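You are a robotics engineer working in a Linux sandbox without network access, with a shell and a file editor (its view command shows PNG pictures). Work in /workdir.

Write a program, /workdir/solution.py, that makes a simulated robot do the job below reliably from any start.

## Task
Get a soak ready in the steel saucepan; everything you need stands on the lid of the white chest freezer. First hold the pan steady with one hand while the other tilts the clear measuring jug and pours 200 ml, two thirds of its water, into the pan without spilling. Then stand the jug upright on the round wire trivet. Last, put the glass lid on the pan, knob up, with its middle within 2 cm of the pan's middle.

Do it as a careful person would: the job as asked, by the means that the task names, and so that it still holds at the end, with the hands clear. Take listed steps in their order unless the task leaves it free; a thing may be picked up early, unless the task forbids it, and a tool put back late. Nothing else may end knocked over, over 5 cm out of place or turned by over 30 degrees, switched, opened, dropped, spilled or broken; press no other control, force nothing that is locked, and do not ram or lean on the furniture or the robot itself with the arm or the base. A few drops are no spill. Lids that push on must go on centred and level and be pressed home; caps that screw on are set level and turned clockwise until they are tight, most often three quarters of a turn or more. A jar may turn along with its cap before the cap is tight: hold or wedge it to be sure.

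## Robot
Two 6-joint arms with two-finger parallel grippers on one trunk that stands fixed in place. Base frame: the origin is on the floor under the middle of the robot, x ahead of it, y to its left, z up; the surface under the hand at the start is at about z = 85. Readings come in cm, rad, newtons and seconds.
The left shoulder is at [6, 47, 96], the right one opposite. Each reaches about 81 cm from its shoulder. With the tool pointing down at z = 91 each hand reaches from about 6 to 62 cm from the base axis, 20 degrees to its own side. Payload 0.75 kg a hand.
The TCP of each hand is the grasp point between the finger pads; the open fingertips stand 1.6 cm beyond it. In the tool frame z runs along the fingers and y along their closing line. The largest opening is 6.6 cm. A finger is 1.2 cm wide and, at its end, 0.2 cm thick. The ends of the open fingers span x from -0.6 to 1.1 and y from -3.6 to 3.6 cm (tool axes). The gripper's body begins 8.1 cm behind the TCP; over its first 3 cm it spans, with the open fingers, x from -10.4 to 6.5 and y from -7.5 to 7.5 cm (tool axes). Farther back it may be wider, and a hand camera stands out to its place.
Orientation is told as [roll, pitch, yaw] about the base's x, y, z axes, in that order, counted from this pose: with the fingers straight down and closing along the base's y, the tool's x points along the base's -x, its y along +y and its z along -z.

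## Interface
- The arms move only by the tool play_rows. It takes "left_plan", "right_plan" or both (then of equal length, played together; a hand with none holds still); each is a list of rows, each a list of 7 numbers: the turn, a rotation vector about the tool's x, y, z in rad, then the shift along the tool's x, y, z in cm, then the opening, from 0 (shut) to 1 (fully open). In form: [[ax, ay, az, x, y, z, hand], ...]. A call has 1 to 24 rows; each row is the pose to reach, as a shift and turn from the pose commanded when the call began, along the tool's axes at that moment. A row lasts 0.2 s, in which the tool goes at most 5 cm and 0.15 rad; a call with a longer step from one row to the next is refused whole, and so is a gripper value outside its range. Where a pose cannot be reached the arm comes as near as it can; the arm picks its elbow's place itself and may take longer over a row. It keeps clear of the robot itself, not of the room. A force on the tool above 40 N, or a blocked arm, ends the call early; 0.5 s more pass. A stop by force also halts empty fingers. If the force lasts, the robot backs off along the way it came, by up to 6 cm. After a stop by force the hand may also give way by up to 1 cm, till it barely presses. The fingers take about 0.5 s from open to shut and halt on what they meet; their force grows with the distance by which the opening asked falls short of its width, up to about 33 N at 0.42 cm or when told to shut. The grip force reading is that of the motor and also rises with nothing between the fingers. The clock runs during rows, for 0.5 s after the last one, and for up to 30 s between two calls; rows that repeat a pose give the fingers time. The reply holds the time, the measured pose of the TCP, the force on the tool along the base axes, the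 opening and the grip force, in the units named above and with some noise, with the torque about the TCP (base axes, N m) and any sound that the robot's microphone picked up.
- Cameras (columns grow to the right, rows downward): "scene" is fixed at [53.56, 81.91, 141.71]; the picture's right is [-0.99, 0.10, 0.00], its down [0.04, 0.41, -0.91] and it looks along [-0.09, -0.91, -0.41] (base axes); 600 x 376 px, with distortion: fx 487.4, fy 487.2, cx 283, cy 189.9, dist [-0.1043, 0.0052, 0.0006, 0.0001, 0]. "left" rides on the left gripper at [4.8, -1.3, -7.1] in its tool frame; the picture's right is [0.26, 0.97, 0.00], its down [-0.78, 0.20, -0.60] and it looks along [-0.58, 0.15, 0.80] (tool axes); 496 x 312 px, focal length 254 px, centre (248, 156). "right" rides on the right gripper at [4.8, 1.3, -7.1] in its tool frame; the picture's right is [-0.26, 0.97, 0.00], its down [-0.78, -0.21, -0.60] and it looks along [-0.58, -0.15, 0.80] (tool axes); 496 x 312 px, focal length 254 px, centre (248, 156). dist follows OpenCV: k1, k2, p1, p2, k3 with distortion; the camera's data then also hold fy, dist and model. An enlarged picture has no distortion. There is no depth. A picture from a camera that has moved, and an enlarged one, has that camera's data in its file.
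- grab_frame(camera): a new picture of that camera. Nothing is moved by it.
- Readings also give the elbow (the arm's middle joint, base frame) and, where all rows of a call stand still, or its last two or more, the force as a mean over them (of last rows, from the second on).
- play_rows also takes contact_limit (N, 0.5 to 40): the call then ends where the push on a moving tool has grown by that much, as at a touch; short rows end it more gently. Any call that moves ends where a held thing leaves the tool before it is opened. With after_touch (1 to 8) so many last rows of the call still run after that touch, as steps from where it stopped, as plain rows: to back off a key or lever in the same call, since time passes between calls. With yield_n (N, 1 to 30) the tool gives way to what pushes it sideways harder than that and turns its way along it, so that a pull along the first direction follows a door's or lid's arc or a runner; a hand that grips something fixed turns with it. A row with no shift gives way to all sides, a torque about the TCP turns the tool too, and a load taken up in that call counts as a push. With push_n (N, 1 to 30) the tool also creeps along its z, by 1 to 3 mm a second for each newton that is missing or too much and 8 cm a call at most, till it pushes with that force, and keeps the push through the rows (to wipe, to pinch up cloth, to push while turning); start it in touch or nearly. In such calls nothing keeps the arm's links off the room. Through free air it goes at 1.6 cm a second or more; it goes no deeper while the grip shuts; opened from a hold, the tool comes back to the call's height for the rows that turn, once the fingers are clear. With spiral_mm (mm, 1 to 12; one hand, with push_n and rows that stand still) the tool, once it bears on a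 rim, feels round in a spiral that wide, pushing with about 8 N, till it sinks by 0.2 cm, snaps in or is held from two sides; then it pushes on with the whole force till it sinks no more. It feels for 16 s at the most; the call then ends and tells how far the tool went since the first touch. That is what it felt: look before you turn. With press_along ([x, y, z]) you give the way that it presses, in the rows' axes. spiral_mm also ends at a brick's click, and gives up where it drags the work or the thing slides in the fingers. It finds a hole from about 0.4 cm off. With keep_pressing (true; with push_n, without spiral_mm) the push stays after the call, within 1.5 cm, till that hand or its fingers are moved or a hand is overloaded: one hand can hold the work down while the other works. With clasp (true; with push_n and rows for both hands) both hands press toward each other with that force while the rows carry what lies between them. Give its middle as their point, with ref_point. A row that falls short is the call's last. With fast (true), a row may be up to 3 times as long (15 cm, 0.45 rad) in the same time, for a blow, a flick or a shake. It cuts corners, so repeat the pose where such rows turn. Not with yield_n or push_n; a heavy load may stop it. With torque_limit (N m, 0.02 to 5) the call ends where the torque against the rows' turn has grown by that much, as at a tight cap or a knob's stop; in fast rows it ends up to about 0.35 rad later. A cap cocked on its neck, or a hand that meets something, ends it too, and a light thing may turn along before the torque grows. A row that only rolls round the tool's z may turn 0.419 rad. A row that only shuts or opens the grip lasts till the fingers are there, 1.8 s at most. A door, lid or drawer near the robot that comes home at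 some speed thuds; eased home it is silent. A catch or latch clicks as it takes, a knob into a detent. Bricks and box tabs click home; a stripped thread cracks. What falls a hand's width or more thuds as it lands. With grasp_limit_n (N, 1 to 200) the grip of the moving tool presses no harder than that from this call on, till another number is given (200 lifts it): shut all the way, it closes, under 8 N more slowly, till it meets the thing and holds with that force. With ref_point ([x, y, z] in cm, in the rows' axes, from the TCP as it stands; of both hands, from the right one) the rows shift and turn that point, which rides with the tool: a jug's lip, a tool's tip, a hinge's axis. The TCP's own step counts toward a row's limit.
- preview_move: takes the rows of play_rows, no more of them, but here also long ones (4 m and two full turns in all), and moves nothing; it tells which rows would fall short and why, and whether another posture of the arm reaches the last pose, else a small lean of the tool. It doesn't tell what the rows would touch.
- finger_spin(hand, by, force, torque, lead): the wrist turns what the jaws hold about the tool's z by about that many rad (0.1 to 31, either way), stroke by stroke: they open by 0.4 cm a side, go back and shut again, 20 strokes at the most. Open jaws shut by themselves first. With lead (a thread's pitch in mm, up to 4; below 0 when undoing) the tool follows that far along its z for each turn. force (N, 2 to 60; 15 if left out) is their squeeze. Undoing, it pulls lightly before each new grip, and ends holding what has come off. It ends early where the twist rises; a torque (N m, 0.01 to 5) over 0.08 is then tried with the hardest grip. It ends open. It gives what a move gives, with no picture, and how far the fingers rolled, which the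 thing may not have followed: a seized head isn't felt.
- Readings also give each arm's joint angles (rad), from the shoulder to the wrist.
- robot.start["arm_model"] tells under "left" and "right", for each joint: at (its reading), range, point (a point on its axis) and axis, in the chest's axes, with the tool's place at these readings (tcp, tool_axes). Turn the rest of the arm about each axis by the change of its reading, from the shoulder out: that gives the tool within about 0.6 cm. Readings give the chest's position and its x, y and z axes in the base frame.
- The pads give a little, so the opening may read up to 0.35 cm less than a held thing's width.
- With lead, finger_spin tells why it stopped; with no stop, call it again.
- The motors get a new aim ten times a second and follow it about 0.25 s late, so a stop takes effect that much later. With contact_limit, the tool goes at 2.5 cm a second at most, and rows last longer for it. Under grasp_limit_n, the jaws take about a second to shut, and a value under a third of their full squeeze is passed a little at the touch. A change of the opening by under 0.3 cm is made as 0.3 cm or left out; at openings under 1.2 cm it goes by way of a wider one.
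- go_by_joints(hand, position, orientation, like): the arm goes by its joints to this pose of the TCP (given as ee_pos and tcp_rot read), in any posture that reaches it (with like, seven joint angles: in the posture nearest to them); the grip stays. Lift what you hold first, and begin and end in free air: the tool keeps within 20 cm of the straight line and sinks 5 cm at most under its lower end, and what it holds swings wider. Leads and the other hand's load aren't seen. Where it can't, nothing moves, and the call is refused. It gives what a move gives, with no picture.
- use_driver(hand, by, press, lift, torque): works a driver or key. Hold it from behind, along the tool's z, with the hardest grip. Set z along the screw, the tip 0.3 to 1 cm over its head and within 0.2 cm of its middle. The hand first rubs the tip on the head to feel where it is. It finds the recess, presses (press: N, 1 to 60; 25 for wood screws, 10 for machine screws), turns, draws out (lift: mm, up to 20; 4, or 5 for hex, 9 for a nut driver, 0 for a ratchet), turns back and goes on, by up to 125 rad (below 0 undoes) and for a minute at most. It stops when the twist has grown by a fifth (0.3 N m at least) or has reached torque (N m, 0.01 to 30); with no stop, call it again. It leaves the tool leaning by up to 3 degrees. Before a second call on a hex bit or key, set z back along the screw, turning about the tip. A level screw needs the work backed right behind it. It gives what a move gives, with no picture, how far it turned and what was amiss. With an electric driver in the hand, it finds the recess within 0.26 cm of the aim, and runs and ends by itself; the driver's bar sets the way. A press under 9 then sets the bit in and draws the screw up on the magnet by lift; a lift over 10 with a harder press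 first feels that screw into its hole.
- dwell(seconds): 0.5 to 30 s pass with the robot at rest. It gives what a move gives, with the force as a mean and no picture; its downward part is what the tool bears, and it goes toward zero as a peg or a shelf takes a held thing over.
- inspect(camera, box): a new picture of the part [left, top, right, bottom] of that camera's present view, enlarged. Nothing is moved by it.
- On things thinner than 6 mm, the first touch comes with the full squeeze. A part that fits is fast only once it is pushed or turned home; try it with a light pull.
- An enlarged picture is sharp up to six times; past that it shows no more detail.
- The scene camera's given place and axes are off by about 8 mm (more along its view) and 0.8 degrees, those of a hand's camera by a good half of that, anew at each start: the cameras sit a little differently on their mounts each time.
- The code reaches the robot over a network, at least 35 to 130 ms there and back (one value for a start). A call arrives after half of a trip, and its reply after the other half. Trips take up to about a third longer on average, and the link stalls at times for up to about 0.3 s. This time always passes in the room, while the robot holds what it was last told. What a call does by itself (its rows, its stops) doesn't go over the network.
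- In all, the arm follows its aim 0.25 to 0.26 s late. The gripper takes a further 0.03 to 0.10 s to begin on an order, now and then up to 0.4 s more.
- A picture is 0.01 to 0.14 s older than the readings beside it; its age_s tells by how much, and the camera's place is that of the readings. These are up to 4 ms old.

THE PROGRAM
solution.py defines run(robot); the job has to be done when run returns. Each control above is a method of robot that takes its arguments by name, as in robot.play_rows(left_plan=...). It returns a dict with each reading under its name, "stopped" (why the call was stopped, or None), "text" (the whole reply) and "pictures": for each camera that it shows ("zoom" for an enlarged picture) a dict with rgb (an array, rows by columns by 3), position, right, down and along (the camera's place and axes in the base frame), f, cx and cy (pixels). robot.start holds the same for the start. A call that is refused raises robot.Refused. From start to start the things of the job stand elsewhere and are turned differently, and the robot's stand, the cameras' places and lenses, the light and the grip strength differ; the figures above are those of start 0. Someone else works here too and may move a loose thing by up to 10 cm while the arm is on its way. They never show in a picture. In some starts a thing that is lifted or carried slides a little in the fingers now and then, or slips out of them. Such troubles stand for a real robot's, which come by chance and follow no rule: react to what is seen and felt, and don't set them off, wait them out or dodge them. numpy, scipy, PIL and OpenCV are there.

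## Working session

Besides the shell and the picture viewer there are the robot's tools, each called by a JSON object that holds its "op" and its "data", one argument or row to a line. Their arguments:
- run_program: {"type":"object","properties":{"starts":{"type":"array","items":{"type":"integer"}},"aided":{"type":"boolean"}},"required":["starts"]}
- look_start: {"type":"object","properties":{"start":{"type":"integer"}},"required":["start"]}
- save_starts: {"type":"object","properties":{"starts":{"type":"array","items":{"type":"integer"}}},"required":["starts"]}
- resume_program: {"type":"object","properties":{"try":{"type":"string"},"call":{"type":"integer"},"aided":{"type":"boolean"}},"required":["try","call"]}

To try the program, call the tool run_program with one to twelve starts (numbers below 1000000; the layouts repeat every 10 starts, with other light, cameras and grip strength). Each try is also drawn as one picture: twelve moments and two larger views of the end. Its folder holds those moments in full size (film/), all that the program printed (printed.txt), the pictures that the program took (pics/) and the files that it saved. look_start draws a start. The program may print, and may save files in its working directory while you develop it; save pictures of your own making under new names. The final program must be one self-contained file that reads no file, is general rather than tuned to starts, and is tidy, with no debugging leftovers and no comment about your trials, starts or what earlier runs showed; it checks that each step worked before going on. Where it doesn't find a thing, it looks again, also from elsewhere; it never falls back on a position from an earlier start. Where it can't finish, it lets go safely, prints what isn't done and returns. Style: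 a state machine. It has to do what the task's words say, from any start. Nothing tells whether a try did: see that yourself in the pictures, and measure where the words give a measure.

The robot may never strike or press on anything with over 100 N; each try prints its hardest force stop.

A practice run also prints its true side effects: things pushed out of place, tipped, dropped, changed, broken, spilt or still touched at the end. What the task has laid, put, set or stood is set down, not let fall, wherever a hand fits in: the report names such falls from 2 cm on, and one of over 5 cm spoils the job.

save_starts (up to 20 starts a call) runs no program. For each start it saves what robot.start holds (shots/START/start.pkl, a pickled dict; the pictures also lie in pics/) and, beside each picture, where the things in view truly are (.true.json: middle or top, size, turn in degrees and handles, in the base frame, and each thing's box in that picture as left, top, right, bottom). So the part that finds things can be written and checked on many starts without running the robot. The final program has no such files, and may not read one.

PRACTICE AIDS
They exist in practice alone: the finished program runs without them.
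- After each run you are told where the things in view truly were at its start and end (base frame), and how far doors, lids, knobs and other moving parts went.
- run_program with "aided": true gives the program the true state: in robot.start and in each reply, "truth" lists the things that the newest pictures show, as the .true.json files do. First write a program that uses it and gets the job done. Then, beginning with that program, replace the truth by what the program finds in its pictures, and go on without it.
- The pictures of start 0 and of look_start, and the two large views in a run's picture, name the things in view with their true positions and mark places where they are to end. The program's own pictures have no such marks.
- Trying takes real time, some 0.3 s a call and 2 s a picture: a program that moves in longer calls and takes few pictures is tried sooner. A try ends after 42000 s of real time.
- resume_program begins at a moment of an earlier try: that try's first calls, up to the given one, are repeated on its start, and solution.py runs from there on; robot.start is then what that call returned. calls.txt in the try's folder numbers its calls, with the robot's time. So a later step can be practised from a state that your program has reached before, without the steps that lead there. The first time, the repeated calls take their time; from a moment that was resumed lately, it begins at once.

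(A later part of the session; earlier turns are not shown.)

```bash
cd /workdir && wc -l src/* && cat build.sh && cat src/10_head* src/20_shapes* src/25_kin*
```

```text
   95 src/10_head.py
  171 src/20_shapes.py
   90 src/25_kinematics.py
  251 src/30_vision.py
   49 src/35_pouring.py
  154 src/40_arm.py
  108 src/50_looking.py
  525 src/60_job.py
 1443 total
#!/bin/bash
# build.sh            -> final program;  build.sh dev "python statements" -> with logging hooks
cd /workdir; cat src/*.py > solution.py
if [ "$1" = dev ]; then python3 - "$2" <<'P'
import sys
open('/workdir/solution.py','a').write(open('/workdir/dev/hooks.py').read().replace('#DEVFLAGS',sys.argv[1]))
P
fi
python3 -c "import ast;ast.parse(open('/workdir/solution.py').read())" && wc -l solution.py
"""Pour 200 ml from the measuring jug into the saucepan, stand the jug on the trivet, put the lid on.

Lengths are in cm, volumes in ml and angles in rad unless they are named degrees. Things are
found by fitting their outlines to pictures: the scene camera tells roughly where they are and
how the held jug leans, and a hand's own camera guides it the rest of the way.
"""

import itertools
import math
from collections import Counter, namedtuple
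from enum import Enum, auto
from functools import partial

import cv2
import numpy as np
from scipy.spatial.transform import Rotation

DEG = math.pi / 180
UP, LEVEL = np.array([0.0, 0.0, 1.0]), np.array([1.0, 1.0, 0.0])
TABLE = 85.0


# ---------------------------------------------------------------- geometry

Pose = namedtuple("Pose", "p R")


def turn(vector):
    return Rotation.from_rotvec(vector).as_matrix()


def turn_of(R):
    return Rotation.from_matrix(R).as_rotvec()


def rot_y(angle):
    return turn([0, angle, 0])


def rot_z(angle):
    return turn([0, 0, angle])


def toward(heading):
    return np.array([math.cos(heading), math.sin(heading), 0.0])


def heading_of(vector):
    return math.atan2(vector[1], vector[0])


def wrap(angle):
    return (angle + math.pi) % (2 * math.pi) - math.pi


def unit(v):
    return v / (np.linalg.norm(v, axis=-1, keepdims=True) + 1e-12)


def apart(a, b):
    """Horizontal distance."""
    return math.hypot(a[0] - b[0], a[1] - b[1])


def compose(a, b):
    return Pose(a.p + a.R @ b.p, a.R @ b.R)


def relative(a, b):
    """Pose b in the frame of pose a."""
    return Pose(a.R.T @ (b.p - a.p), a.R.T @ b.R)


def shifted(pose, by):
    return Pose(pose.p + by, pose.R)


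def backed(tool, by):
    return shifted(tool, -by * tool.R[:, 2])


def standing(place, heading=0.0, z=TABLE):
    return Pose(np.array([place[0], place[1], z]), rot_z(heading))


def levelling(R):
    """The smallest turn that sets the z axis of R upright."""
    axis = np.cross(R[:, 2], UP)
    return turn(unit(axis) * math.atan2(np.linalg.norm(axis), R[2, 2]))


def tilt_of(R):
    return math.acos(np.clip(R[2, 2], -1, 1))


# ---------------------------------------------------------------- the things' outlines
# Each thing has its origin under the middle of its round body. The jug's x axis runs to
# its spout and the pan's to its handle. An outline is a list of strokes as seen from `eye`.

EDGE, DARK, WATER = range(3)            # any edge; dark inside; water inside
Stroke = namedtuple("Stroke", "points kind weight")

JUG_HEIGHT, JUG_FLOOR, JUG_BAR = 14.45, 0.35, 9.55
LIP = np.array([7.1, 0.0, JUG_HEIGHT])
FULL_LEVEL = 4.2
PAN_RIM, PAN_HEIGHT = 8.86, 9.25
LID_RIM, KNOB_HEIGHT, LID_SEAT = 9.0, 5.12, 8.6
TRIVET_RIM, TRIVET_HEIGHT = 11.5, 1.5


def circle(radius, z, angles):
    return np.stack([radius * np.cos(angles), radius * np.sin(angles), z + 0 * angles], -1)


def around(count):
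    return np.linspace(0, 2 * math.pi, count + 1)


def drum(radius, low, high):
    return np.concatenate([circle(radius, z, around(16)) for z in (low, high)])


def near_side(eye, radius, count):
    """Angles of the part of an upright round wall that faces the eye."""
    half = math.acos(min(1.0, radius / max(math.hypot(eye[0], eye[1]), 1e-6)))
    return heading_of(eye) + np.linspace(-half, half, count + 1)


def flanks(eye, low, high, count, kind=EDGE):
    """The two side lines of a cone between (radius, z) low and high."""
    slope = (high[0] - low[0]) / (high[1] - low[1])
    cosine = (low[0] + slope * (eye[2] - low[1])) / max(math.hypot(eye[0], eye[1]), 1e-6)
    if abs(cosine) > 0.95:
        return []
    radius, z = np.linspace(low, high, count + 1).T
    return [Stroke(circle(radius, z, heading_of(eye) + side * math.acos(cosine) + 0 * z)[::side], kind, 1.0)
            for side in (1, -1)]


def bar_sides(eye, middle, wide, thick):
    """The two side lines of a bar of oval section that lies in the plane y = 0."""
    along = unit(np.gradient(middle, axis=0))
    across, face = np.array([0.0, 1.0, 0.0]), np.cross(along, [0.0, 1.0, 0.0])
    out = unit(np.cross(along, middle - eye))
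    a, b = wide * out[:, 1], thick * np.sum(out * face, -1)
    offset = ((wide * a)[:, None] * across + (thick * b)[:, None] * face) / np.hypot(a, b)[:, None]
    return [Stroke(middle + side * offset, EDGE, 1.0) for side in (1, -1)]


def jug_radius(z):
    return 4.98 + 0.0705 * z


def water_radius(level):
    return jug_radius(level) - 0.18


def volume_at(level):
    low, high = water_radius(JUG_FLOOR), water_radius(level)
    return math.pi * (level - JUG_FLOOR) * (low * low + low * high + high * high) / 3


def level_of(volume):
    levels = np.linspace(JUG_FLOOR, JUG_HEIGHT, 30)
    return float(np.interp(volume, volume_at(levels), levels))


def jug_body(eye):
    front = near_side(eye, 5.0, 20) if eye[2] > 0 else around(40)
    return (flanks(eye, (jug_radius(0.5), 0.5), (jug_radius(12.8), 12.8), 20)
            + [Stroke(circle(4.87, 0.05, front), EDGE, 0.4), Stroke(circle(4.9, JUG_FLOOR, front), EDGE, 0.7)])


def jug_water(eye, level):
    if level is None or eye[2] < level + 2:
        return []
    surface = circle(water_radius(level), level, around(36))
    return [Stroke(surface, WATER, 1.0), Stroke(surface, EDGE, 0.5)]


def round_jug(eye, level=FULL_LEVEL):
    """What is the same from all sides of the standing jug."""
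    return jug_body(eye) + jug_water(eye, level) + [Stroke(circle(5.94, JUG_HEIGHT, around(40)), EDGE, 0.7)]


def jug_handle(eye):
    arc = np.linspace(0, math.pi / 2, 6)
    x = np.r_[np.linspace(6.0, 7.8, 4)[:-1], 7.8 + 1.8 * np.sin(arc), np.linspace(9.6, 9.35, 13)[1:]]
    z = np.r_[[13.23] * 3, 11.43 + 1.8 * np.cos(arc), np.linspace(11.43, 3.6, 13)[1:]]
    return bar_sides(eye, np.stack([-x, 0 * x, z], -1), 1.16, 0.54)


def jug(eye, level=FULL_LEVEL):
    angles = around(64) - math.pi
    spout = 1.1 * np.sin(np.clip(1 - np.abs(angles) / 0.52, 0, 1) * math.pi / 2) ** 2
    marks = [Stroke(circle(jug_radius(z), z, np.linspace(1.17, 1.48 - 0.14 * (i % 2), 4 - i % 2)), EDGE, 0.7)
             for i, z in enumerate([6.63, 8.07, 9.44, 10.8, 12.06])]
    rim = Stroke(circle(5.94 + spout, JUG_HEIGHT, angles), EDGE, 1.0)
    return jug_body(eye) + [rim] + jug_handle(eye) + marks + jug_water(eye, level)


def round_pan(eye):
    front = heading_of(eye)
    return [Stroke(circle(PAN_RIM, PAN_HEIGHT, front + np.linspace(1.1, 5.18, 37)), EDGE, 1.0),
            Stroke(circle(8.73, 9.15, front + np.linspace(-1.1, 1.1, 21)), EDGE, 1.0),
            Stroke(circle(8.39, 8.6, front + np.linspace(1.7, 4.58, 22)), DARK, 0.7),
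            Stroke(circle(8.31, 0.0, near_side(eye, 8.31, 20)), EDGE, 0.7)] + flanks(eye, (8.49, 1.2), (8.49, 8.0), 8)


def pan(eye):
    knots = [10.0, 11.5, 13.5, 16.0, 19.0, 22.0, 24.5]
    x = np.linspace(knots[0], knots[-1], 21)
    z = np.interp(x, knots, [7.45, 7.98, 8.25, 8.1, 8.17, 8.56, 9.0])
    wide = np.interp(x, knots, [0.95, 0.82, 0.87, 1.0, 1.13, 1.26, 1.24])
    return round_pan(eye) + bar_sides(eye, np.stack([x, 0 * x, z], -1), wide, 0.6 * wide)


def lid_band(eye):
    """The lid's steel band, with the flange that shows under its far side."""
    front = heading_of(eye)
    return [Stroke(circle(LID_RIM, 0.98, around(48)), EDGE, 1.0),
            Stroke(circle(8.2, 1.29, front + np.linspace(-1.9, 1.9, 27)), EDGE, 0.8),
            Stroke(circle(8.1, -0.05, front + np.linspace(2.04, 4.24, 17)), EDGE, 1.0)]


def lid(eye):
    sight = unit(eye - KNOB_HEIGHT * UP)
    side = unit(np.cross(UP, sight))
    angles = around(36)[:, None]
    squash = math.sqrt(max(abs(sight[2]), 0.05))
    out = unit(np.cos(angles) * squash * side + np.sin(angles) * np.cross(sight, side))
    knob = KNOB_HEIGHT * UP + 1.4 * unit(out * LEVEL) + 0.65 * out
    stem = flanks(eye, (1.17, 3.05), (0.94, 3.75), 3, DARK) if sight[2] < 0.5 else []
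    return stem + [Stroke(knob, DARK, 1.0)] + lid_band(eye)


def round_trivet(eye):
    return [Stroke(circle(TRIVET_RIM, 1.27, around(80)), EDGE, 1.0)]


def trivet(eye):
    ends = [(math.sqrt(TRIVET_RIM ** 2 - y ** 2) - 0.7, y) for y in np.arange(-9.0, 9.1, 3.0)]
    return round_trivet(eye) + [Stroke(np.linspace([-x, y, 1.37], [x, y, 1.37], 9), EDGE, 1.0) for x, y in ends]


def finger_edges(gap, back):
    """The inner and the outer edge of the finger on the +y side, `back` cm from its tip."""
    back = np.asarray(back, float)[:, None]
    return ([0.0, gap / 2, 1.56] + back * [-0.335, 0.086, -1],
            [0.94, gap / 2 + 0.29, 1.56] + back * [0.214, 0.403, -1])


def fingers(gap):
    """The fingers as their own camera sees them, in the tool's frame."""
    inner, outer = finger_edges(gap, np.linspace(0, 4.2, 15))
    tip = np.linspace(outer[0] - [0, 0.29, 0], inner[0], 7)
    return [Stroke((edge * [1, side, 1])[::side], DARK, 1.0) for edge in (outer[::-1], tip, inner) for side in (1, -1)]


def finger_bodies(gap):
    """Convex bodies that cover the fingers, in the tool's frame."""
    blade = np.concatenate(finger_edges(gap, [0, 6.5]))
    root = np.array([[x, gap / 2 + y, z] for x in (-2.0, 2.0) for y in (0.6, 3.4) for z in (-3.3, -5.5)])
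    return [body * [1, side, 1] for body in (blade, root) for side in (1, -1)]


# ---------------------------------------------------------------- the arms' geometry

SHOULDER = {"left": np.array([6.0, 47.0, 96.0]), "right": np.array([6.0, -47.0, 96.0])}
JOINT_SIGN = {"left": np.array([-1, 1, 1, -1, 1, -1]), "right": np.ones(6)}
JOINT_RANGE = np.array([[-3.05, 3.05], [-1.81, 1.22], [0.04, 3.1], [-3.05, 3.05], [-1.83, 2.19], [-3.05, 3.05]])
ELBOW, FOREARM, HAND = np.array([5.95, 0.0, 30.0]), 30.0, 19.97
EASY_REACH, FULL_REACH = 56.5, 59.8
FINGERS_DOWN = np.diag([-1.0, 1.0, -1.0])
LENS = {"left": np.array([4.8, -1.3, -7.1]), "right": np.array([4.8, 1.3, -7.1])}
SIGHT = np.array([-math.sin(24 * DEG), 0.0, math.cos(24 * DEG)])


def pointing(heading, dip):
    """Tool axes with the fingers along a heading, dipping below the level, the camera underneath."""
    return rot_z(heading) @ rot_y(math.pi / 2 + dip)


def bearing(side, place):
    return heading_of(place - SHOULDER[side])


def wrist_of(tool):
    return tool.p - HAND * tool.R[:, 2]


def stretch(side, tool):
    return np.linalg.norm(wrist_of(tool) - SHOULDER[side])


def postures(side, tool):
    """The sets of joint angles that reach a pose."""
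    wrist, upper = wrist_of(tool) - SHOULDER[side], np.linalg.norm(ELBOW)
    cosine = (wrist @ wrist - upper ** 2 - FOREARM ** 2) / (2 * upper * FOREARM)
    if abs(cosine) > 1:
        return []
    waist, bend, crank = heading_of(wrist), math.acos(cosine), math.atan2(ELBOW[0], ELBOW[2])
    shoulder = (math.atan2(math.hypot(wrist[0], wrist[1]), wrist[2]) - crank
                - math.atan2(FOREARM * math.sin(bend), upper + FOREARM * cosine))
    M = (rot_z(waist) @ rot_y(shoulder + bend + crank)).T @ tool.R
    found = [JOINT_SIGN[side] * [waist, shoulder, bend + crank, math.atan2(s * M[1, 2], s * M[0, 2]),
                                 s * math.acos(np.clip(M[2, 2], -1, 1)), math.atan2(s * M[2, 1], -s * M[2, 0])]
             for s in (1, -1)]
    return [q for q in found if leeway(q) > 0]


def leeway(joints):
    """How far the joints stay from their stops, in rad."""
    return min(np.min(joints - JOINT_RANGE[:, 0]), np.min(JOINT_RANGE[:, 1] - joints))


def follow(side, path, joints):
    """The joint angles along a path of poses, or None where the arm cannot follow it smoothly."""
    found = []
    for tool in path:
        options = postures(side, tool)
        if not options:
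            return None
        joints = min(options, key=lambda q: np.abs(q - joints).sum())
        if found and np.abs(joints - found[-1]).max() > 1.2:
            return None
        found.append(joints)
    return np.array(found)


def ease(side, path, joints):
    """How well the arm can follow a path: below 0 it cannot, at 1 it has all the room it needs."""
    found = follow(side, path, joints)
    if found is None:
        return -1.0
    reach = (FULL_REACH - max(stretch(side, tool) for tool in path)) / 5
    return min(1.0, reach, min(map(leeway, found)) / 0.4, np.abs(found[:, 4]).min() / 0.6)


def drawn_in(side, tool):
    """The pose, moved towards the shoulder as far as is needed to reach it easily."""
    wrist = wrist_of(tool) - SHOULDER[side]
    excess = math.hypot(wrist[0], wrist[1]) - math.sqrt(max(EASY_REACH ** 2 - wrist[2] ** 2, 0.0))
    return shifted(tool, -max(excess, 0.0) * toward(heading_of(wrist)))


def viewpoint(side, place, distance, steepest):
    """A pose from which the hand's camera sees a place clear of the fingers, or None."""
    for dip in np.arange(steepest, 34 * DEG, -5 * DEG):
        R = pointing(bearing(side, place), dip)
        tool = Pose(place - R @ (distance * SIGHT + LENS[side]), R)
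        if stretch(side, tool) < EASY_REACH and postures(side, tool):
            return tool
    return None
```

```bash
cd /workdir && cat src/30_vision* src/35_pouring*
```

```text
# ---------------------------------------------------------------- fitting outlines to pictures

Fit = namedtuple("Fit", "p R score seen")


def merit(fit):
    """A fit's score, with the hidden part of the outline counted as a poor match."""
    return fit.score * max(fit.seen, 0.25) + 0.22 * (1 - fit.seen)


class View:
    """A picture with its camera, and the edge fields that outlines are matched against."""

    def __init__(self, picture):
        self.rgb = np.asarray(picture["rgb"], np.float32)
        self.size = self.rgb.shape[1::-1]
        self.eye = np.array(picture["position"], float)
        self.axes = np.array([picture["right"], picture["down"], picture["along"]], float)
        self.focal = np.array([picture["f"], picture.get("fy") or picture["f"]], float)
        self.centre = np.array([picture["cx"], picture["cy"]], float) - 0.5
        self.dist = picture.get("dist")
        self.clear = np.zeros(self.rgb.shape[:2], np.float32)
        self.clear[2:-2, 2:-2] = 1
        self.fields = {}

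    def project(self, points):
        local = (points - self.eye) @ self.axes.T
        depth = np.maximum(local[..., 2:], 0.5)
        flat = local[..., :2] / depth
        if self.dist is not None:
            r2 = np.minimum(np.sum(flat ** 2, -1, keepdims=True), 1.0)
            flat = flat * (1 + self.dist[0] * r2 + self.dist[1] * r2 ** 2)
        return flat * self.focal + self.centre

    def scale(self, point):
        """Pixels per cm at a point."""
        return self.focal[0] / max((point - self.eye) @ self.axes[2], 3.0)

    def hide(self, points, margin):
        """Leave out the part of the picture that a convex body covers."""
        hull = cv2.convexHull(np.clip(self.project(points), -4000, 4000).astype(np.int32))
        cv2.fillConvexPoly(self.clear, hull, 0)
        cv2.polylines(self.clear, [hull], True, 0, 2 * margin + 1)
        self.fields = {}

    def hide_arms(self, points):
        """Leave out what is black and lies round these points of the arms."""
        near = np.zeros(self.clear.shape, np.uint8)
        for point, pixel in zip(points, np.clip(self.project(points), -9000, 9000).astype(int).tolist()):
            cv2.circle(near, pixel, int(10 * self.scale(point)), 1, -1)
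        bright = cv2.GaussianBlur(self.rgb.max(-1), (0, 0), 1.0)
        black = near * (bright < 0.36 * np.percentile(bright, 90))
        self.clear[cv2.dilate(cv2.morphologyEx(black, cv2.MORPH_CLOSE, np.ones((9, 9))), np.ones((7, 7))) > 0] = 0
        self.fields = {}

    def field(self, kind, blur):
        """Edge direction and strength as a 2-vector; for EDGE the angle is doubled."""
        if (kind, blur) not in self.fields:
            if blur:
                found = cv2.GaussianBlur(self.field(kind, 0), (0, 0), blur) * math.hypot(blur, 1.0)
            else:
                found = self._edges(kind) * self.clear[..., None]
            self.fields[kind, blur] = found
        return self.fields[kind, blur]

    def _edges(self, kind):
        light = np.log(self.rgb + 25)
        if kind == WATER:
            image = cv2.GaussianBlur(light[..., 0] - light[..., 1:].mean(-1), (0, 0), 1.5)
        else:
            image = cv2.GaussianBlur(light.mean(-1), (0, 0), 0.7)
        gx, gy = cv2.Scharr(image, -1, 1, 0) / 32, cv2.Scharr(image, -1, 0, 1) / 32
        power = gx ** 2 + gy ** 2
        floor = {WATER: 0.004, DARK: 0.06}.get(kind, 0.004) ** 2 + 3 * np.median(power)
        norm = floor + cv2.GaussianBlur(power, (0, 0), 2.5)
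        if kind in (WATER, DARK):
            return np.dstack([gx, gy]) * (np.sqrt(power) / norm)[..., None] * 0.3
        return np.dstack([gx ** 2 - gy ** 2, 2 * gx * gy]) / norm[..., None] * 0.3

    @staticmethod
    def pick(image, pixels):
        shape = pixels.shape[:-1]
        flat = pixels.reshape(-1, shape[-1], 2).astype(np.float32)
        parts = [cv2.remap(image, flat[i:i + 30000], None, cv2.INTER_LINEAR) for i in range(0, len(flat), 30000)]
        return np.concatenate(parts).reshape(shape + image.shape[2:])


class Outline:
    """Short pieces of a thing's strokes, matched against a view for many poses at once."""

    def __init__(self, view, strokes, every=1):
        strokes = sorted(strokes, key=lambda s: s.kind)
        self.view = view
        self.ends = np.concatenate([np.stack([s.points[:-1], s.points[1:]]) for s in strokes], 1)[:, ::every]
        self.kind = np.concatenate([[s.kind] * (len(s.points) - 1) for s in strokes])[::every]
        self.weight = np.concatenate([[s.weight] * (len(s.points) - 1) for s in strokes])[::every]
        self.points = np.concatenate([self._bowed(s.points) for s in strokes])[::every]

    @staticmethod
    def _bowed(points):
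        """The middles of a stroke's pieces, on the smooth curve through its points."""
        bend = np.zeros_like(points)
        bend[1:-1] = points[:-2] + points[2:] - 2 * points[1:-1]
        return (points[:-1] + points[1:]) / 2 - (bend[:-1] + bend[1:]) / 16

    def place(self, p, R):
        """World points, pixels and outward image normals."""
        world = self.points @ R.transpose(0, 2, 1) + p[:, None]
        pixels = self.view.project(world)
        ahead = self.view.project(world + (self.ends[1] - self.ends[0]) @ R.transpose(0, 2, 1) * 0.05)
        return world, pixels, unit(ahead - pixels)[..., ::-1] * [-1, 1]

    def response(self, pixels, normals, blur):
        found = np.empty(pixels.shape[:-1], np.float32)
        for kind in np.unique(self.kind):
            part = self.kind == kind
            x, y = normals[..., part, 0], normals[..., part, 1]
            if kind == EDGE:
                x, y = x * x - y * y, 2 * x * y
            value = self.view.pick(self.view.field(kind, blur), pixels[..., part, :])
            found[..., part] = value[..., 0] * x + value[..., 1] * y
        return found

    def scores(self, p, R, blur):
        found = []
        for i in range(0, len(p), 2000):
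            _, pixels, normals = self.place(p[i:i + 2000], R[i:i + 2000])
            found.append(np.minimum(self.response(pixels, normals, blur), 0.6) @ self.weight)
        return np.concatenate(found) / (0.6 * self.weight.sum())

    def seen(self, p, R):
        return self.view.pick(self.view.clear, self.place(p, R)[1]) @ self.weight / self.weight.sum()

    def refine(self, p, R, guess, spread, reaches):
        """Draw each pose onto the nearest edges, held loosely to its guess."""
        view, steps = self.view, np.linspace(-2, 2, 9)
        middle = self.points.mean(0)
        for reach in reaches:
            world, pixels, normals = self.place(p, R)
            offsets = steps * reach
            found = self.response(pixels[:, None] + offsets[:, None, None] * normals[:, None], normals[:, None],
                                  1.0 if reach < 3 else 2.0)
            pull = np.maximum(found, 0) ** 3 * np.exp(-steps ** 2 / 3)[:, None]
            total = pull.sum(1)
            miss = np.sum(pull * offsets[:, None], 1) / (total + 1e-9)
            trust = self.weight * total / (total + 0.05) / (6 * reach ** 2)
            local = (world - view.eye) @ view.axes.T
            depth = np.maximum(local[..., 2:], 0.5)
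            slope = np.concatenate([normals, -np.sum(normals * local[..., :2], -1, keepdims=True) / depth], -1)
            slope = slope @ view.axes * view.focal[0] / depth
            pivot = p + R @ middle
            rows = np.concatenate([slope, np.cross(world - pivot[:, None], slope)], -1)
            weighted = (rows * trust[..., None]).transpose(0, 2, 1)
            astray = np.concatenate([pivot - guess.p - guess.R @ middle, turn_of(R @ np.swapaxes(guess.R, -1, -2))], -1)
            step = np.linalg.solve(weighted @ rows + np.diag(spread ** -2.0),
                                   1.5 * weighted @ miss[..., None] - (astray / spread ** 2)[..., None])[..., 0]
            R = turn(step[:, 3:]) @ R
            p = pivot + step[:, :3] - R @ middle
        return p, R


def spread_of(flat, height, tilt, heading):
    return np.array([flat, flat, height, tilt * DEG, tilt * DEG, heading * DEG]) + 1e-4


def eye_of(view, pose):
    return pose.R.T @ (view.eye - pose.p)


def polish(view, shape, pose, guess, spread, reaches=(2, 1.5, 1.2, 1, 1, 1)):
    outline = Outline(view, shape(eye_of(view, pose)))
    p, R = outline.refine(pose.p[None], pose.R[None], guess, spread, reaches)
    seen = float(outline.seen(p, R)[0])
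    return Fit(p[0], R[0], float(outline.scores(p, R, 1.0)[0]) / max(seen, 0.25), seen)


def distinct(outline, p, R, scores, count, gap):
    """Indices of the best poses that differ in the picture by more than `gap` pixels."""
    order = np.argsort(-scores)[:40 * count]
    pixels = outline.place(p[order], R[order])[1][:, ::4]
    chosen, free = [], np.ones(len(order), bool)
    while free.any() and len(chosen) < count:
        best = int(np.argmax(free))
        chosen.append(order[best])
        free &= np.linalg.norm(pixels - pixels[best], axis=-1).mean(1) > gap
    return np.array(chosen)


def fit_near(view, shape, guess, spread, tries=9000):
    """The pose of a thing that lies within about twice `spread` of the guess."""
    strokes = shape(eye_of(view, guess))
    coarse, fine = Outline(view, strokes, 2), Outline(view, strokes)
    middle = fine.points.mean(0)
    offsets = np.random.default_rng(0).normal(size=(tries, 6)) * spread
    offsets[0] = 0
    R = turn(offsets[:, 3:]) @ guess.R
    p = guess.p + guess.R @ middle + offsets[:, :3] - R @ middle
    blur = 5.0 if view.scale(guess.p + guess.R @ middle) * spread[0] > 14 else 3.0
    best = distinct(coarse, p, R, coarse.scores(p, R, blur), 40, blur)
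    p, R = fine.refine(p[best], R[best], guess, spread, (blur, blur, blur, 3, 3, 2.5, 2, 2, 1.5, 1.5))
    astray = np.concatenate([p + R @ middle - guess.p - guess.R @ middle, turn_of(R @ guess.R.T)], -1) / spread
    best = np.argmax(fine.scores(p, R, 1.0) - 0.003 * np.sum(astray ** 2, -1))
    return polish(view, shape, Pose(p[best], R[best]), guess, spread)


def find_round(view, shape, low, high, heights, spread, count=12):
    """Fits of a round thing that stands anywhere between two corners, the best first."""
    middle = standing((np.asarray(low) + high) / 2)
    blur = 3.0
    step = max(0.35, 1.2 * blur / view.scale(middle.p))
    x, y, z = np.meshgrid(np.arange(low[0], high[0], step), np.arange(low[1], high[1], step), heights)
    p = np.stack([x.ravel(), y.ravel(), z.ravel()], -1)
    facing = np.arctan2(view.eye[1] - p[:, 1], view.eye[0] - p[:, 0]) - heading_of(view.eye - middle.p)
    R = turn(facing[:, None] * UP)
    coarse = Outline(view, shape(eye_of(view, middle)), 2)
    fits = []
    for i in distinct(coarse, p, R, coarse.scores(p, R, blur), count, 2 * blur):
        start = Pose(p[i], R[i])
        guess = standing(p[i], facing[i], np.mean(heights))
        fits.append(polish(view, shape, start, guess, spread, (4, 4, 3, 3, 2, 2, 1.5, 1.2, 1, 1)))
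    return sorted(fits, key=lambda fit: -fit.score * max(fit.seen, 0.25) ** 0.5)


def fit_turned(view, shape, body, guess, spread):
    """Fits of a thing whose round body has been found, for each likely way it is turned, the best first."""
    lean = levelling(body.R).T
    headings = np.arange(0, 360, 4) * DEG
    scores = []
    for heading in headings:
        pose = Pose(body.p, lean @ rot_z(heading))
        scores.append(Outline(view, shape(eye_of(view, pose))).scores(pose.p[None], pose.R[None], 2.0)[0])
    scores = np.array(scores)
    peaks = np.flatnonzero((scores >= np.roll(scores, 1)) & (scores >= np.roll(scores, -1)))
    loose = np.r_[spread[:5], 10 * DEG]
    return sorted((polish(view, shape, Pose(body.p, lean @ rot_z(heading)), Pose(guess.p, rot_z(heading)), loose,
                          (3, 2.5, 2, 2, 1.5, 1.2, 1, 1))
                   for heading in headings[peaks[np.argsort(-scores[peaks])[:5]]]), key=merit, reverse=True)


def water_level(view, pose):
    """The height of the water on the axis of a jug that is about upright, and how clearly it shows."""
    levels = np.arange(0.6, 6.0, 0.02)
    scores = []
    for level in levels:
        outline = Outline(view, jug_water(UP * 100, level))
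        p, R = (pose.p + level * (pose.R[:, 2] - UP))[None], np.eye(3)[None]
        scores.append(outline.scores(p, R, 1.5)[0] / max(outline.seen(p, R)[0], 0.5))
    best = int(np.argmax(scores))
    return levels[best], scores[best]


# ---------------------------------------------------------------- pouring

ASKED, STATED_FILL, SHORT_MEASURE = 200.0, 300.0, 20.0
CREST, OUTFLOW = 12.7, 105.0            # where the spout begins, and ml/s for a head of 1 cm over it
POUR_PATH = np.array([                  # degrees of tilt; the lip's distance from the pan's middle; its height
    [0, 14.0, 20.0], [25, 10.0, 18.0], [50, 3.5, 14.8], [58, 3.5, 13.2], [70, 3.5, 12.0], [85, 3.5, 11.4]])


def pouring(pan_place, heading, degrees):
    """The jug's pose on its way to and from the pour."""
    short, height = (np.interp(degrees, POUR_PATH[:, 0], POUR_PATH[:, i]) for i in (1, 2))
    R = rot_z(heading) @ rot_y(degrees * DEG)
    return Pose(pan_place.p + height * UP - short * toward(heading) - R @ LIP, R)


def retained(degrees, heads):
    """What the tilted jug holds when the water stands by these heights over the spout's crest."""
    z = np.arange(JUG_FLOOR + 0.05, JUG_HEIGHT, 0.1)
    radius, sine, cosine = water_radius(z), math.sin(degrees * DEG), math.cos(degrees * DEG)
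    surface = CREST * cosine - water_radius(CREST) * sine + np.asarray(heads, float)[..., None]
    shore = np.clip((z * cosine - surface) / (sine * radius), -1, 1)
    return 0.1 * np.sum(radius ** 2 * (np.arccos(shore) - shore * np.sqrt(1 - shore ** 2)), -1)


def ready_tilt(volume):
    """A tilt in degrees that is well short of pouring."""
    return next((degrees for degrees in range(50, 10, -2) if retained(degrees + 8, 0) > volume), 10)


def pour_tilts(ready, top):
    """The tilt for each row: down to the top tilt, a pause, and briskly back to cut the stream."""
    rows = math.ceil((top - ready) / 6.5)
    return np.r_[np.linspace(ready, top, rows + 1)[1:], [top] * 6, np.linspace(top, ready, rows + 1)[1:]]


def left_after(volume, ready, top):
    heads = np.linspace(0, 4, 21)
    for degrees in np.repeat(pour_tilts(ready, top), 2):
        head = np.interp(volume, retained(degrees, heads), heads)
        volume -= 0.1 * OUTFLOW * head ** 2 / (1 + 0.1 * head)
    return volume


def top_tilt(volume, wanted, ready):
    """The tilt in degrees that leaves the wanted volume in the jug."""
    tops = np.arange(86.0, ready + 5, -2)
    return float(np.interp(wanted, [left_after(volume, ready, top) for top in tops], tops))
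```

```bash
cd /workdir && cat src/40_arm* src/50_looking*
```

```text
# ---------------------------------------------------------------- the arms

FULL_OPENING = 6.6
CLEAR = TABLE + 25                      # hands travel above this height
PARK = {side: Pose(np.array([22.0, y, 116.0]), FINGERS_DOWN) for side, y in (("left", 22.0), ("right", -22.0))}


class Setback(Exception):
    """A step did not go as planned."""


class Arm:
    """An arm and its camera. `pose` is where it reads to be, `aim` where it was last sent."""

    def __init__(self, robot, side):
        self.robot, self.side = robot, side
        self.read(robot.start)
        self.aim, self.opening, self.load, self.gaps = self.pose, 1.0, None, None
        view = View(robot.grab_frame(camera=side)["pictures"][side])
        fit = fit_near(view, lambda eye: fingers(self.gap), self.pose, spread_of(0.4, 0.4, 0.2, 0.2), 1500)
        self.lens_error = relative(self.pose, fit).p if fit.score > 0.45 else np.zeros(3)

    def read(self, reply):
        position, angles, self.force, joints = (np.array(reply[f"{self.side}_{name}"], float)
                                                for name in ("ee_pos", "tcp_rot", "ft_force", "joint angles"))
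        self.pose = Pose(position, Rotation.from_euler("xyz", angles).as_matrix() @ FINGERS_DOWN)
        self.gap = float(reply[f"{self.side}_finger_gap"])
        self.joints = np.delete(joints, 2)
        self.reply = reply

    def spine(self):
        """Points along the arm, from its foot to its fingers."""
        shoulder = SHOULDER[self.side]
        knots = [shoulder - 12 * UP, shoulder, self.reply[f"{self.side}_elbow"], wrist_of(self.pose), self.pose.p]
        return np.concatenate([np.linspace(a, b, 6) for a, b in zip(knots, knots[1:])])

    def view(self):
        view = View(self.robot.grab_frame(camera=self.side)["pictures"][self.side])
        view.eye -= self.pose.R @ self.lens_error
        for body in finger_bodies(self.gap):
            view.hide(self.pose.p + body @ self.pose.R.T, 4)
        return view

    def levelled(self, fit):
        """Where a standing thing is, given that its seeming lean is the error of the hand's own."""
        level = levelling(fit.R)
        return Pose(self.pose.p + level @ (fit.p - self.pose.p), level @ fit.R)

    def call(self, control, aim, **arguments):
        try:
            self.read(control(**arguments))
        except self.robot.Refused as refusal:
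            raise Setback(f"the {self.side} arm refused a move: {refusal}") from refusal
        self.aim = self.pose if self.reply["stopped"] else aim
        if self.reply["stopped"]:
            raise Setback(f"the {self.side} arm was stopped: {self.reply['stopped']}")

    def play(self, aims, **options):
        for i in range(0, len(aims), 24):
            steps = [relative(self.aim, aim) for aim in aims[i:i + 24]]
            rows = [[*turn_of(step.R).tolist(), *step.p.tolist(), self.opening] for step in steps]
            self.call(self.robot.play_rows, aims[i:i + 24][-1], **{f"{self.side}_plan": rows}, **options)

    def glide(self, aims, speed=2.5):
        """Send the hand through some aims on straight lines, by `speed` cm a row."""
        rows, last = [], self.aim
        for aim in aims:
            swing = turn_of(last.R.T @ aim.R)
            count = math.ceil(max(np.linalg.norm(aim.p - last.p) / speed,
                                  np.linalg.norm(swing) / min(0.14, 0.06 * speed), 1))
            rows += [Pose(last.p + t * (aim.p - last.p), last.R @ turn(t * swing))
                     for t in np.arange(1, count + 1) / count]
            last = aim
        self.play(rows)

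    def aim_for(self, pose):
        """The aim that makes up for the soft joints' present sag."""
        return Pose(self.aim.p + pose.p - self.pose.p, pose.R @ self.pose.R.T @ self.aim.R)

    def sweep(self, poses, speed=2.5):
        self.glide([self.aim_for(pose) for pose in poses], speed)

    def reach(self, pose, speed=2.0, passes=3, within=0.2):
        """Go to a pose and correct until the readings agree with it."""
        for _ in range(passes):
            self.sweep([pose], speed)
            miss = relative(pose, self.pose)
            if np.linalg.norm(miss.p) < within and np.linalg.norm(turn_of(miss.R)) < within * 6 * DEG:
                return
        if np.linalg.norm(miss.p) > 3.0:
            raise Setback(f"the {self.side} hand stays {np.linalg.norm(miss.p):.0f} cm from where it should be")

    def above(self, pose, height=CLEAR):
        return drawn_in(self.side, shifted(pose, max(height - pose.p[2], 0.0) * UP))

    def travel(self, pose):
        """Take the empty hand to a pose by way of the free air above the things."""
        if self.pose.p[2] < CLEAR - 3:
            self.glide([self.above(self.aim)], 3.5)
        over = self.above(pose)
        options = postures(self.side, over)
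        if not options:
            raise Setback(f"the {self.side} arm cannot reach that far")
        joints = min(options, key=lambda q: np.abs(q - self.joints).sum())
        self.call(self.robot.go_by_joints, over, hand=self.side, position=over.p.tolist(),
                  orientation=Rotation.from_matrix(over.R @ FINGERS_DOWN).as_euler("xyz").tolist(),
                  like=np.insert(joints, 2, 0.0).tolist())
        if np.linalg.norm(pose.p - over.p) > 0.3:
            self.glide([pose], 3.0)

    def open(self, opening):
        self.load = None
        if abs(opening * FULL_OPENING - self.gap) > 0.3 or opening != self.opening:
            self.opening = opening
            self.play([self.aim] * 4, grasp_limit_n=200)

    def grip(self, thing, gaps, shift=np.zeros(3), force=200):
        """Shut the fingers, and make sure by their gap that they hold the thing."""
        self.opening = 0.0
        self.play([shifted(self.aim, min(1.0, i / 3) * shift) for i in range(1, 8)], grasp_limit_n=force)
        self.load, self.gaps = thing, gaps
        self.check_grip(self.reply)

    def check_grip(self, reply):
        """Raise if the readings show that the fingers no longer hold their load."""
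        self.read(reply)
        if self.load and not self.gaps[0] < self.gap < self.gaps[1]:
            thing, self.load = self.load, None
            raise Setback(f"the {self.side} hand does not hold the {thing.name}")

    def set_down(self, drop):
        """Lower the load by about `drop` cm, and on in steps until it sinks no more."""
        start = self.pose.p
        self.glide([shifted(self.aim, -max(drop - 1.0, 0.0) * UP)], 0.8)
        heights = [self.pose.p[2]]
        for _ in range(14):
            drift = (self.pose.p - start) * LEVEL
            self.glide([shifted(self.aim, -0.6 * UP - 0.5 * drift)], 0.35)
            heights.append(self.pose.p[2])
            steps = 2 if start[2] - heights[-1] > 1.0 else 5        # joint friction delays the start
            if len(heights) > steps and heights[-1 - steps] - heights[-1] < 0.13 * steps:
                self.glide([shifted(self.aim, 0.45 * steps * UP)])
                return
        raise Setback(f"nothing bears the {self.load.name}")

    def withdraw(self, opening):
        """Open the fingers and back away from whatever is between them."""
        self.open(opening)
        if self.pose.p[2] < CLEAR - 3:
            away = backed(self.aim, 5.0 if self.aim.R[2, 2] < -0.9 else 7.0)
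            self.glide([away], 1.2)
            self.glide([self.above(away)], 3.5)


# ---------------------------------------------------------------- finding the things

TABLE_CORNERS = (28.0, -36.0), (80.0, 42.0)
SEARCH_SPOTS = [np.array([x, y, TABLE]) for x in (42.0, 64.0) for y in (-20.0, 2.0, 24.0)]
SCENE_SPREAD = spread_of(2.0, 1.2, 0.7, 0.1)


class Thing:
    """A thing's outlines, how it is best looked at, and where it is known to stand."""

    def __init__(self, name, body, shape, middle, size, distance, dip, sure, bulk=None):
        self.name, self.body, self.shape = name, body, shape
        self.middle, self.size = np.array(middle, float), size
        self.distance, self.dip = distance, dip * DEG
        self.sure_in_scene, self.sure_in_hand = sure
        self.bulk = bulk
        self.place, self.clarity = None, 0.0

    def middle_at(self, pose):
        return pose.p + pose.R @ self.middle

    def whole_fit(self, view, body, guess, spread):
        """The fit of all of the thing, given that of its round body."""
        return body if self.shape is self.body else fit_turned(view, self.shape, body, guess, spread)[0]


class Scene:
    """The fixed camera. `error` is by how much it places things differently from the hands."""

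    def __init__(self, robot, arms, blockers):
        self.robot, self.arms, self.blockers = robot, arms, blockers
        self.whole = View(robot.grab_frame(camera="scene")["pictures"]["scene"])
        self.error, self.errors, self.sighted = np.zeros(3), {}, {}

    def zoom(self, thing, place, half):
        """An enlarged picture of `half` cm above and below a place, less what hides the thing there."""
        size = np.array(self.whole.size)
        reach = np.minimum(half * self.whole.scale(place) * np.array([1.6, 1.0]), size / 2)
        centre = np.clip(self.whole.project(place), reach, size - reach)
        box = np.round(np.r_[centre - reach, centre + reach]).astype(int).tolist()
        view = View(self.robot.inspect(camera="scene", box=box)["pictures"]["zoom"])
        spines = np.concatenate([arm.spine() for arm in self.arms])
        view.hide_arms(spines[(spines - place) @ view.axes[2] < (np.inf if thing.name == "jug" else half)])
        for other in self.blockers:
            pose = self.sighted.get(other.name) or other.place
            if pose and other is not thing and (thing.name == "trivet" or (pose.p - place) @ view.axes[2] < -5):
                view.hide(pose.p + other.bulk, 3)
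        return view

    def confirm(self, thing, pose, height):
        """The thing's fit if it stands within a few cm of a pose, else None."""
        guess = standing(pose.p, heading_of(pose.R[:, 0]), height)
        view = self.zoom(thing, guess.p + thing.middle[2] * UP, thing.size)
        fit = thing.whole_fit(view, fit_near(view, thing.body, guess, SCENE_SPREAD, 4000), guess, SCENE_SPREAD)
        return fit if fit.score > thing.sure_in_scene and fit.seen > 0.35 else None

    def find(self, thing):
        """Look where the thing was, then all over the table; tell whether its place is now known."""
        fit = thing.place and self.confirm(thing, shifted(thing.place, self.error), thing.place.p[2])
        height = thing.place.p[2] if fit else TABLE
        if not fit:
            view = self.zoom(thing, np.array([52.0, 0.0, TABLE + 3]), 24)
            candidates = find_round(view, thing.body, *TABLE_CORNERS, [TABLE], spread_of(3, 1, 0.7, 0.1))
            fit = next(filter(None, (self.confirm(thing, pose, TABLE) for pose in candidates[:3])), None)
        self.sighted[thing.name] = fit
        if fit:
            thing.place = standing(fit.p - self.error, heading_of(fit.R[:, 0]), height)
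        return fit is not None

    def shows_moved(self, thing):
        """Whether the thing plainly stands somewhere else than when this camera last saw it."""
        before, place = self.sighted.get(thing.name), thing.place
        if not before:
            return False
        if self.find(thing) and apart(self.sighted[thing.name].p, before.p) > 3.0:
            return True
        self.sighted[thing.name], thing.place = before, place
        return False

    def compare(self, thing):
        """Learn this camera's error from a thing whose place a hand has just found."""
        fit = self.sighted.get(thing.name)
        if fit and apart(fit.p, thing.place.p) < 4.5:
            self.errors[thing.name] = fit.p - thing.place.p
            self.error = np.mean(list(self.errors.values()), 0)


def search(view, thing, spot):
    """The best fit of a thing in a hand's view of a spot, or None."""
    spread = spread_of(3, 1.5, 3, 0.1)
    body = find_round(view, thing.body, spot[:2] - 14, spot[:2] + 14, [spot[2] - 1, spot[2] + 1.5], spread)[0]
    found = thing.whole_fit(view, body, standing(body.p, 0, spot[2]), spread)
    if thing.place and apart(thing.place.p, spot) < 1:
        expected = fit_near(view, thing.shape, thing.place, spread_of(2.0, 1.3, 3, 4))
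        if expected.score > 0.28 and merit(expected) > merit(found) - 0.04:
            return expected
    return found if found.score > thing.sure_in_hand and found.seen > 0.45 else None


def track(view, thing, expected, least):
    """The thing's fit close to where it is expected, or None if it does not show clearly there."""
    near = fit_near(view, thing.shape, expected, spread_of(1.2, 1.0, 2.2, 2.5), 6000)
    far = fit_near(view, thing.shape, expected, spread_of(5.0, 0.7, 1.2, 2.0))
    if far.score > least and merit(far) > merit(near) + 0.04 and apart(far.p, near.p) > 2.5:
        raise Setback(f"the {thing.name} is no longer where it was")
    return near if near.score > least and near.seen > 0.1 else None
```

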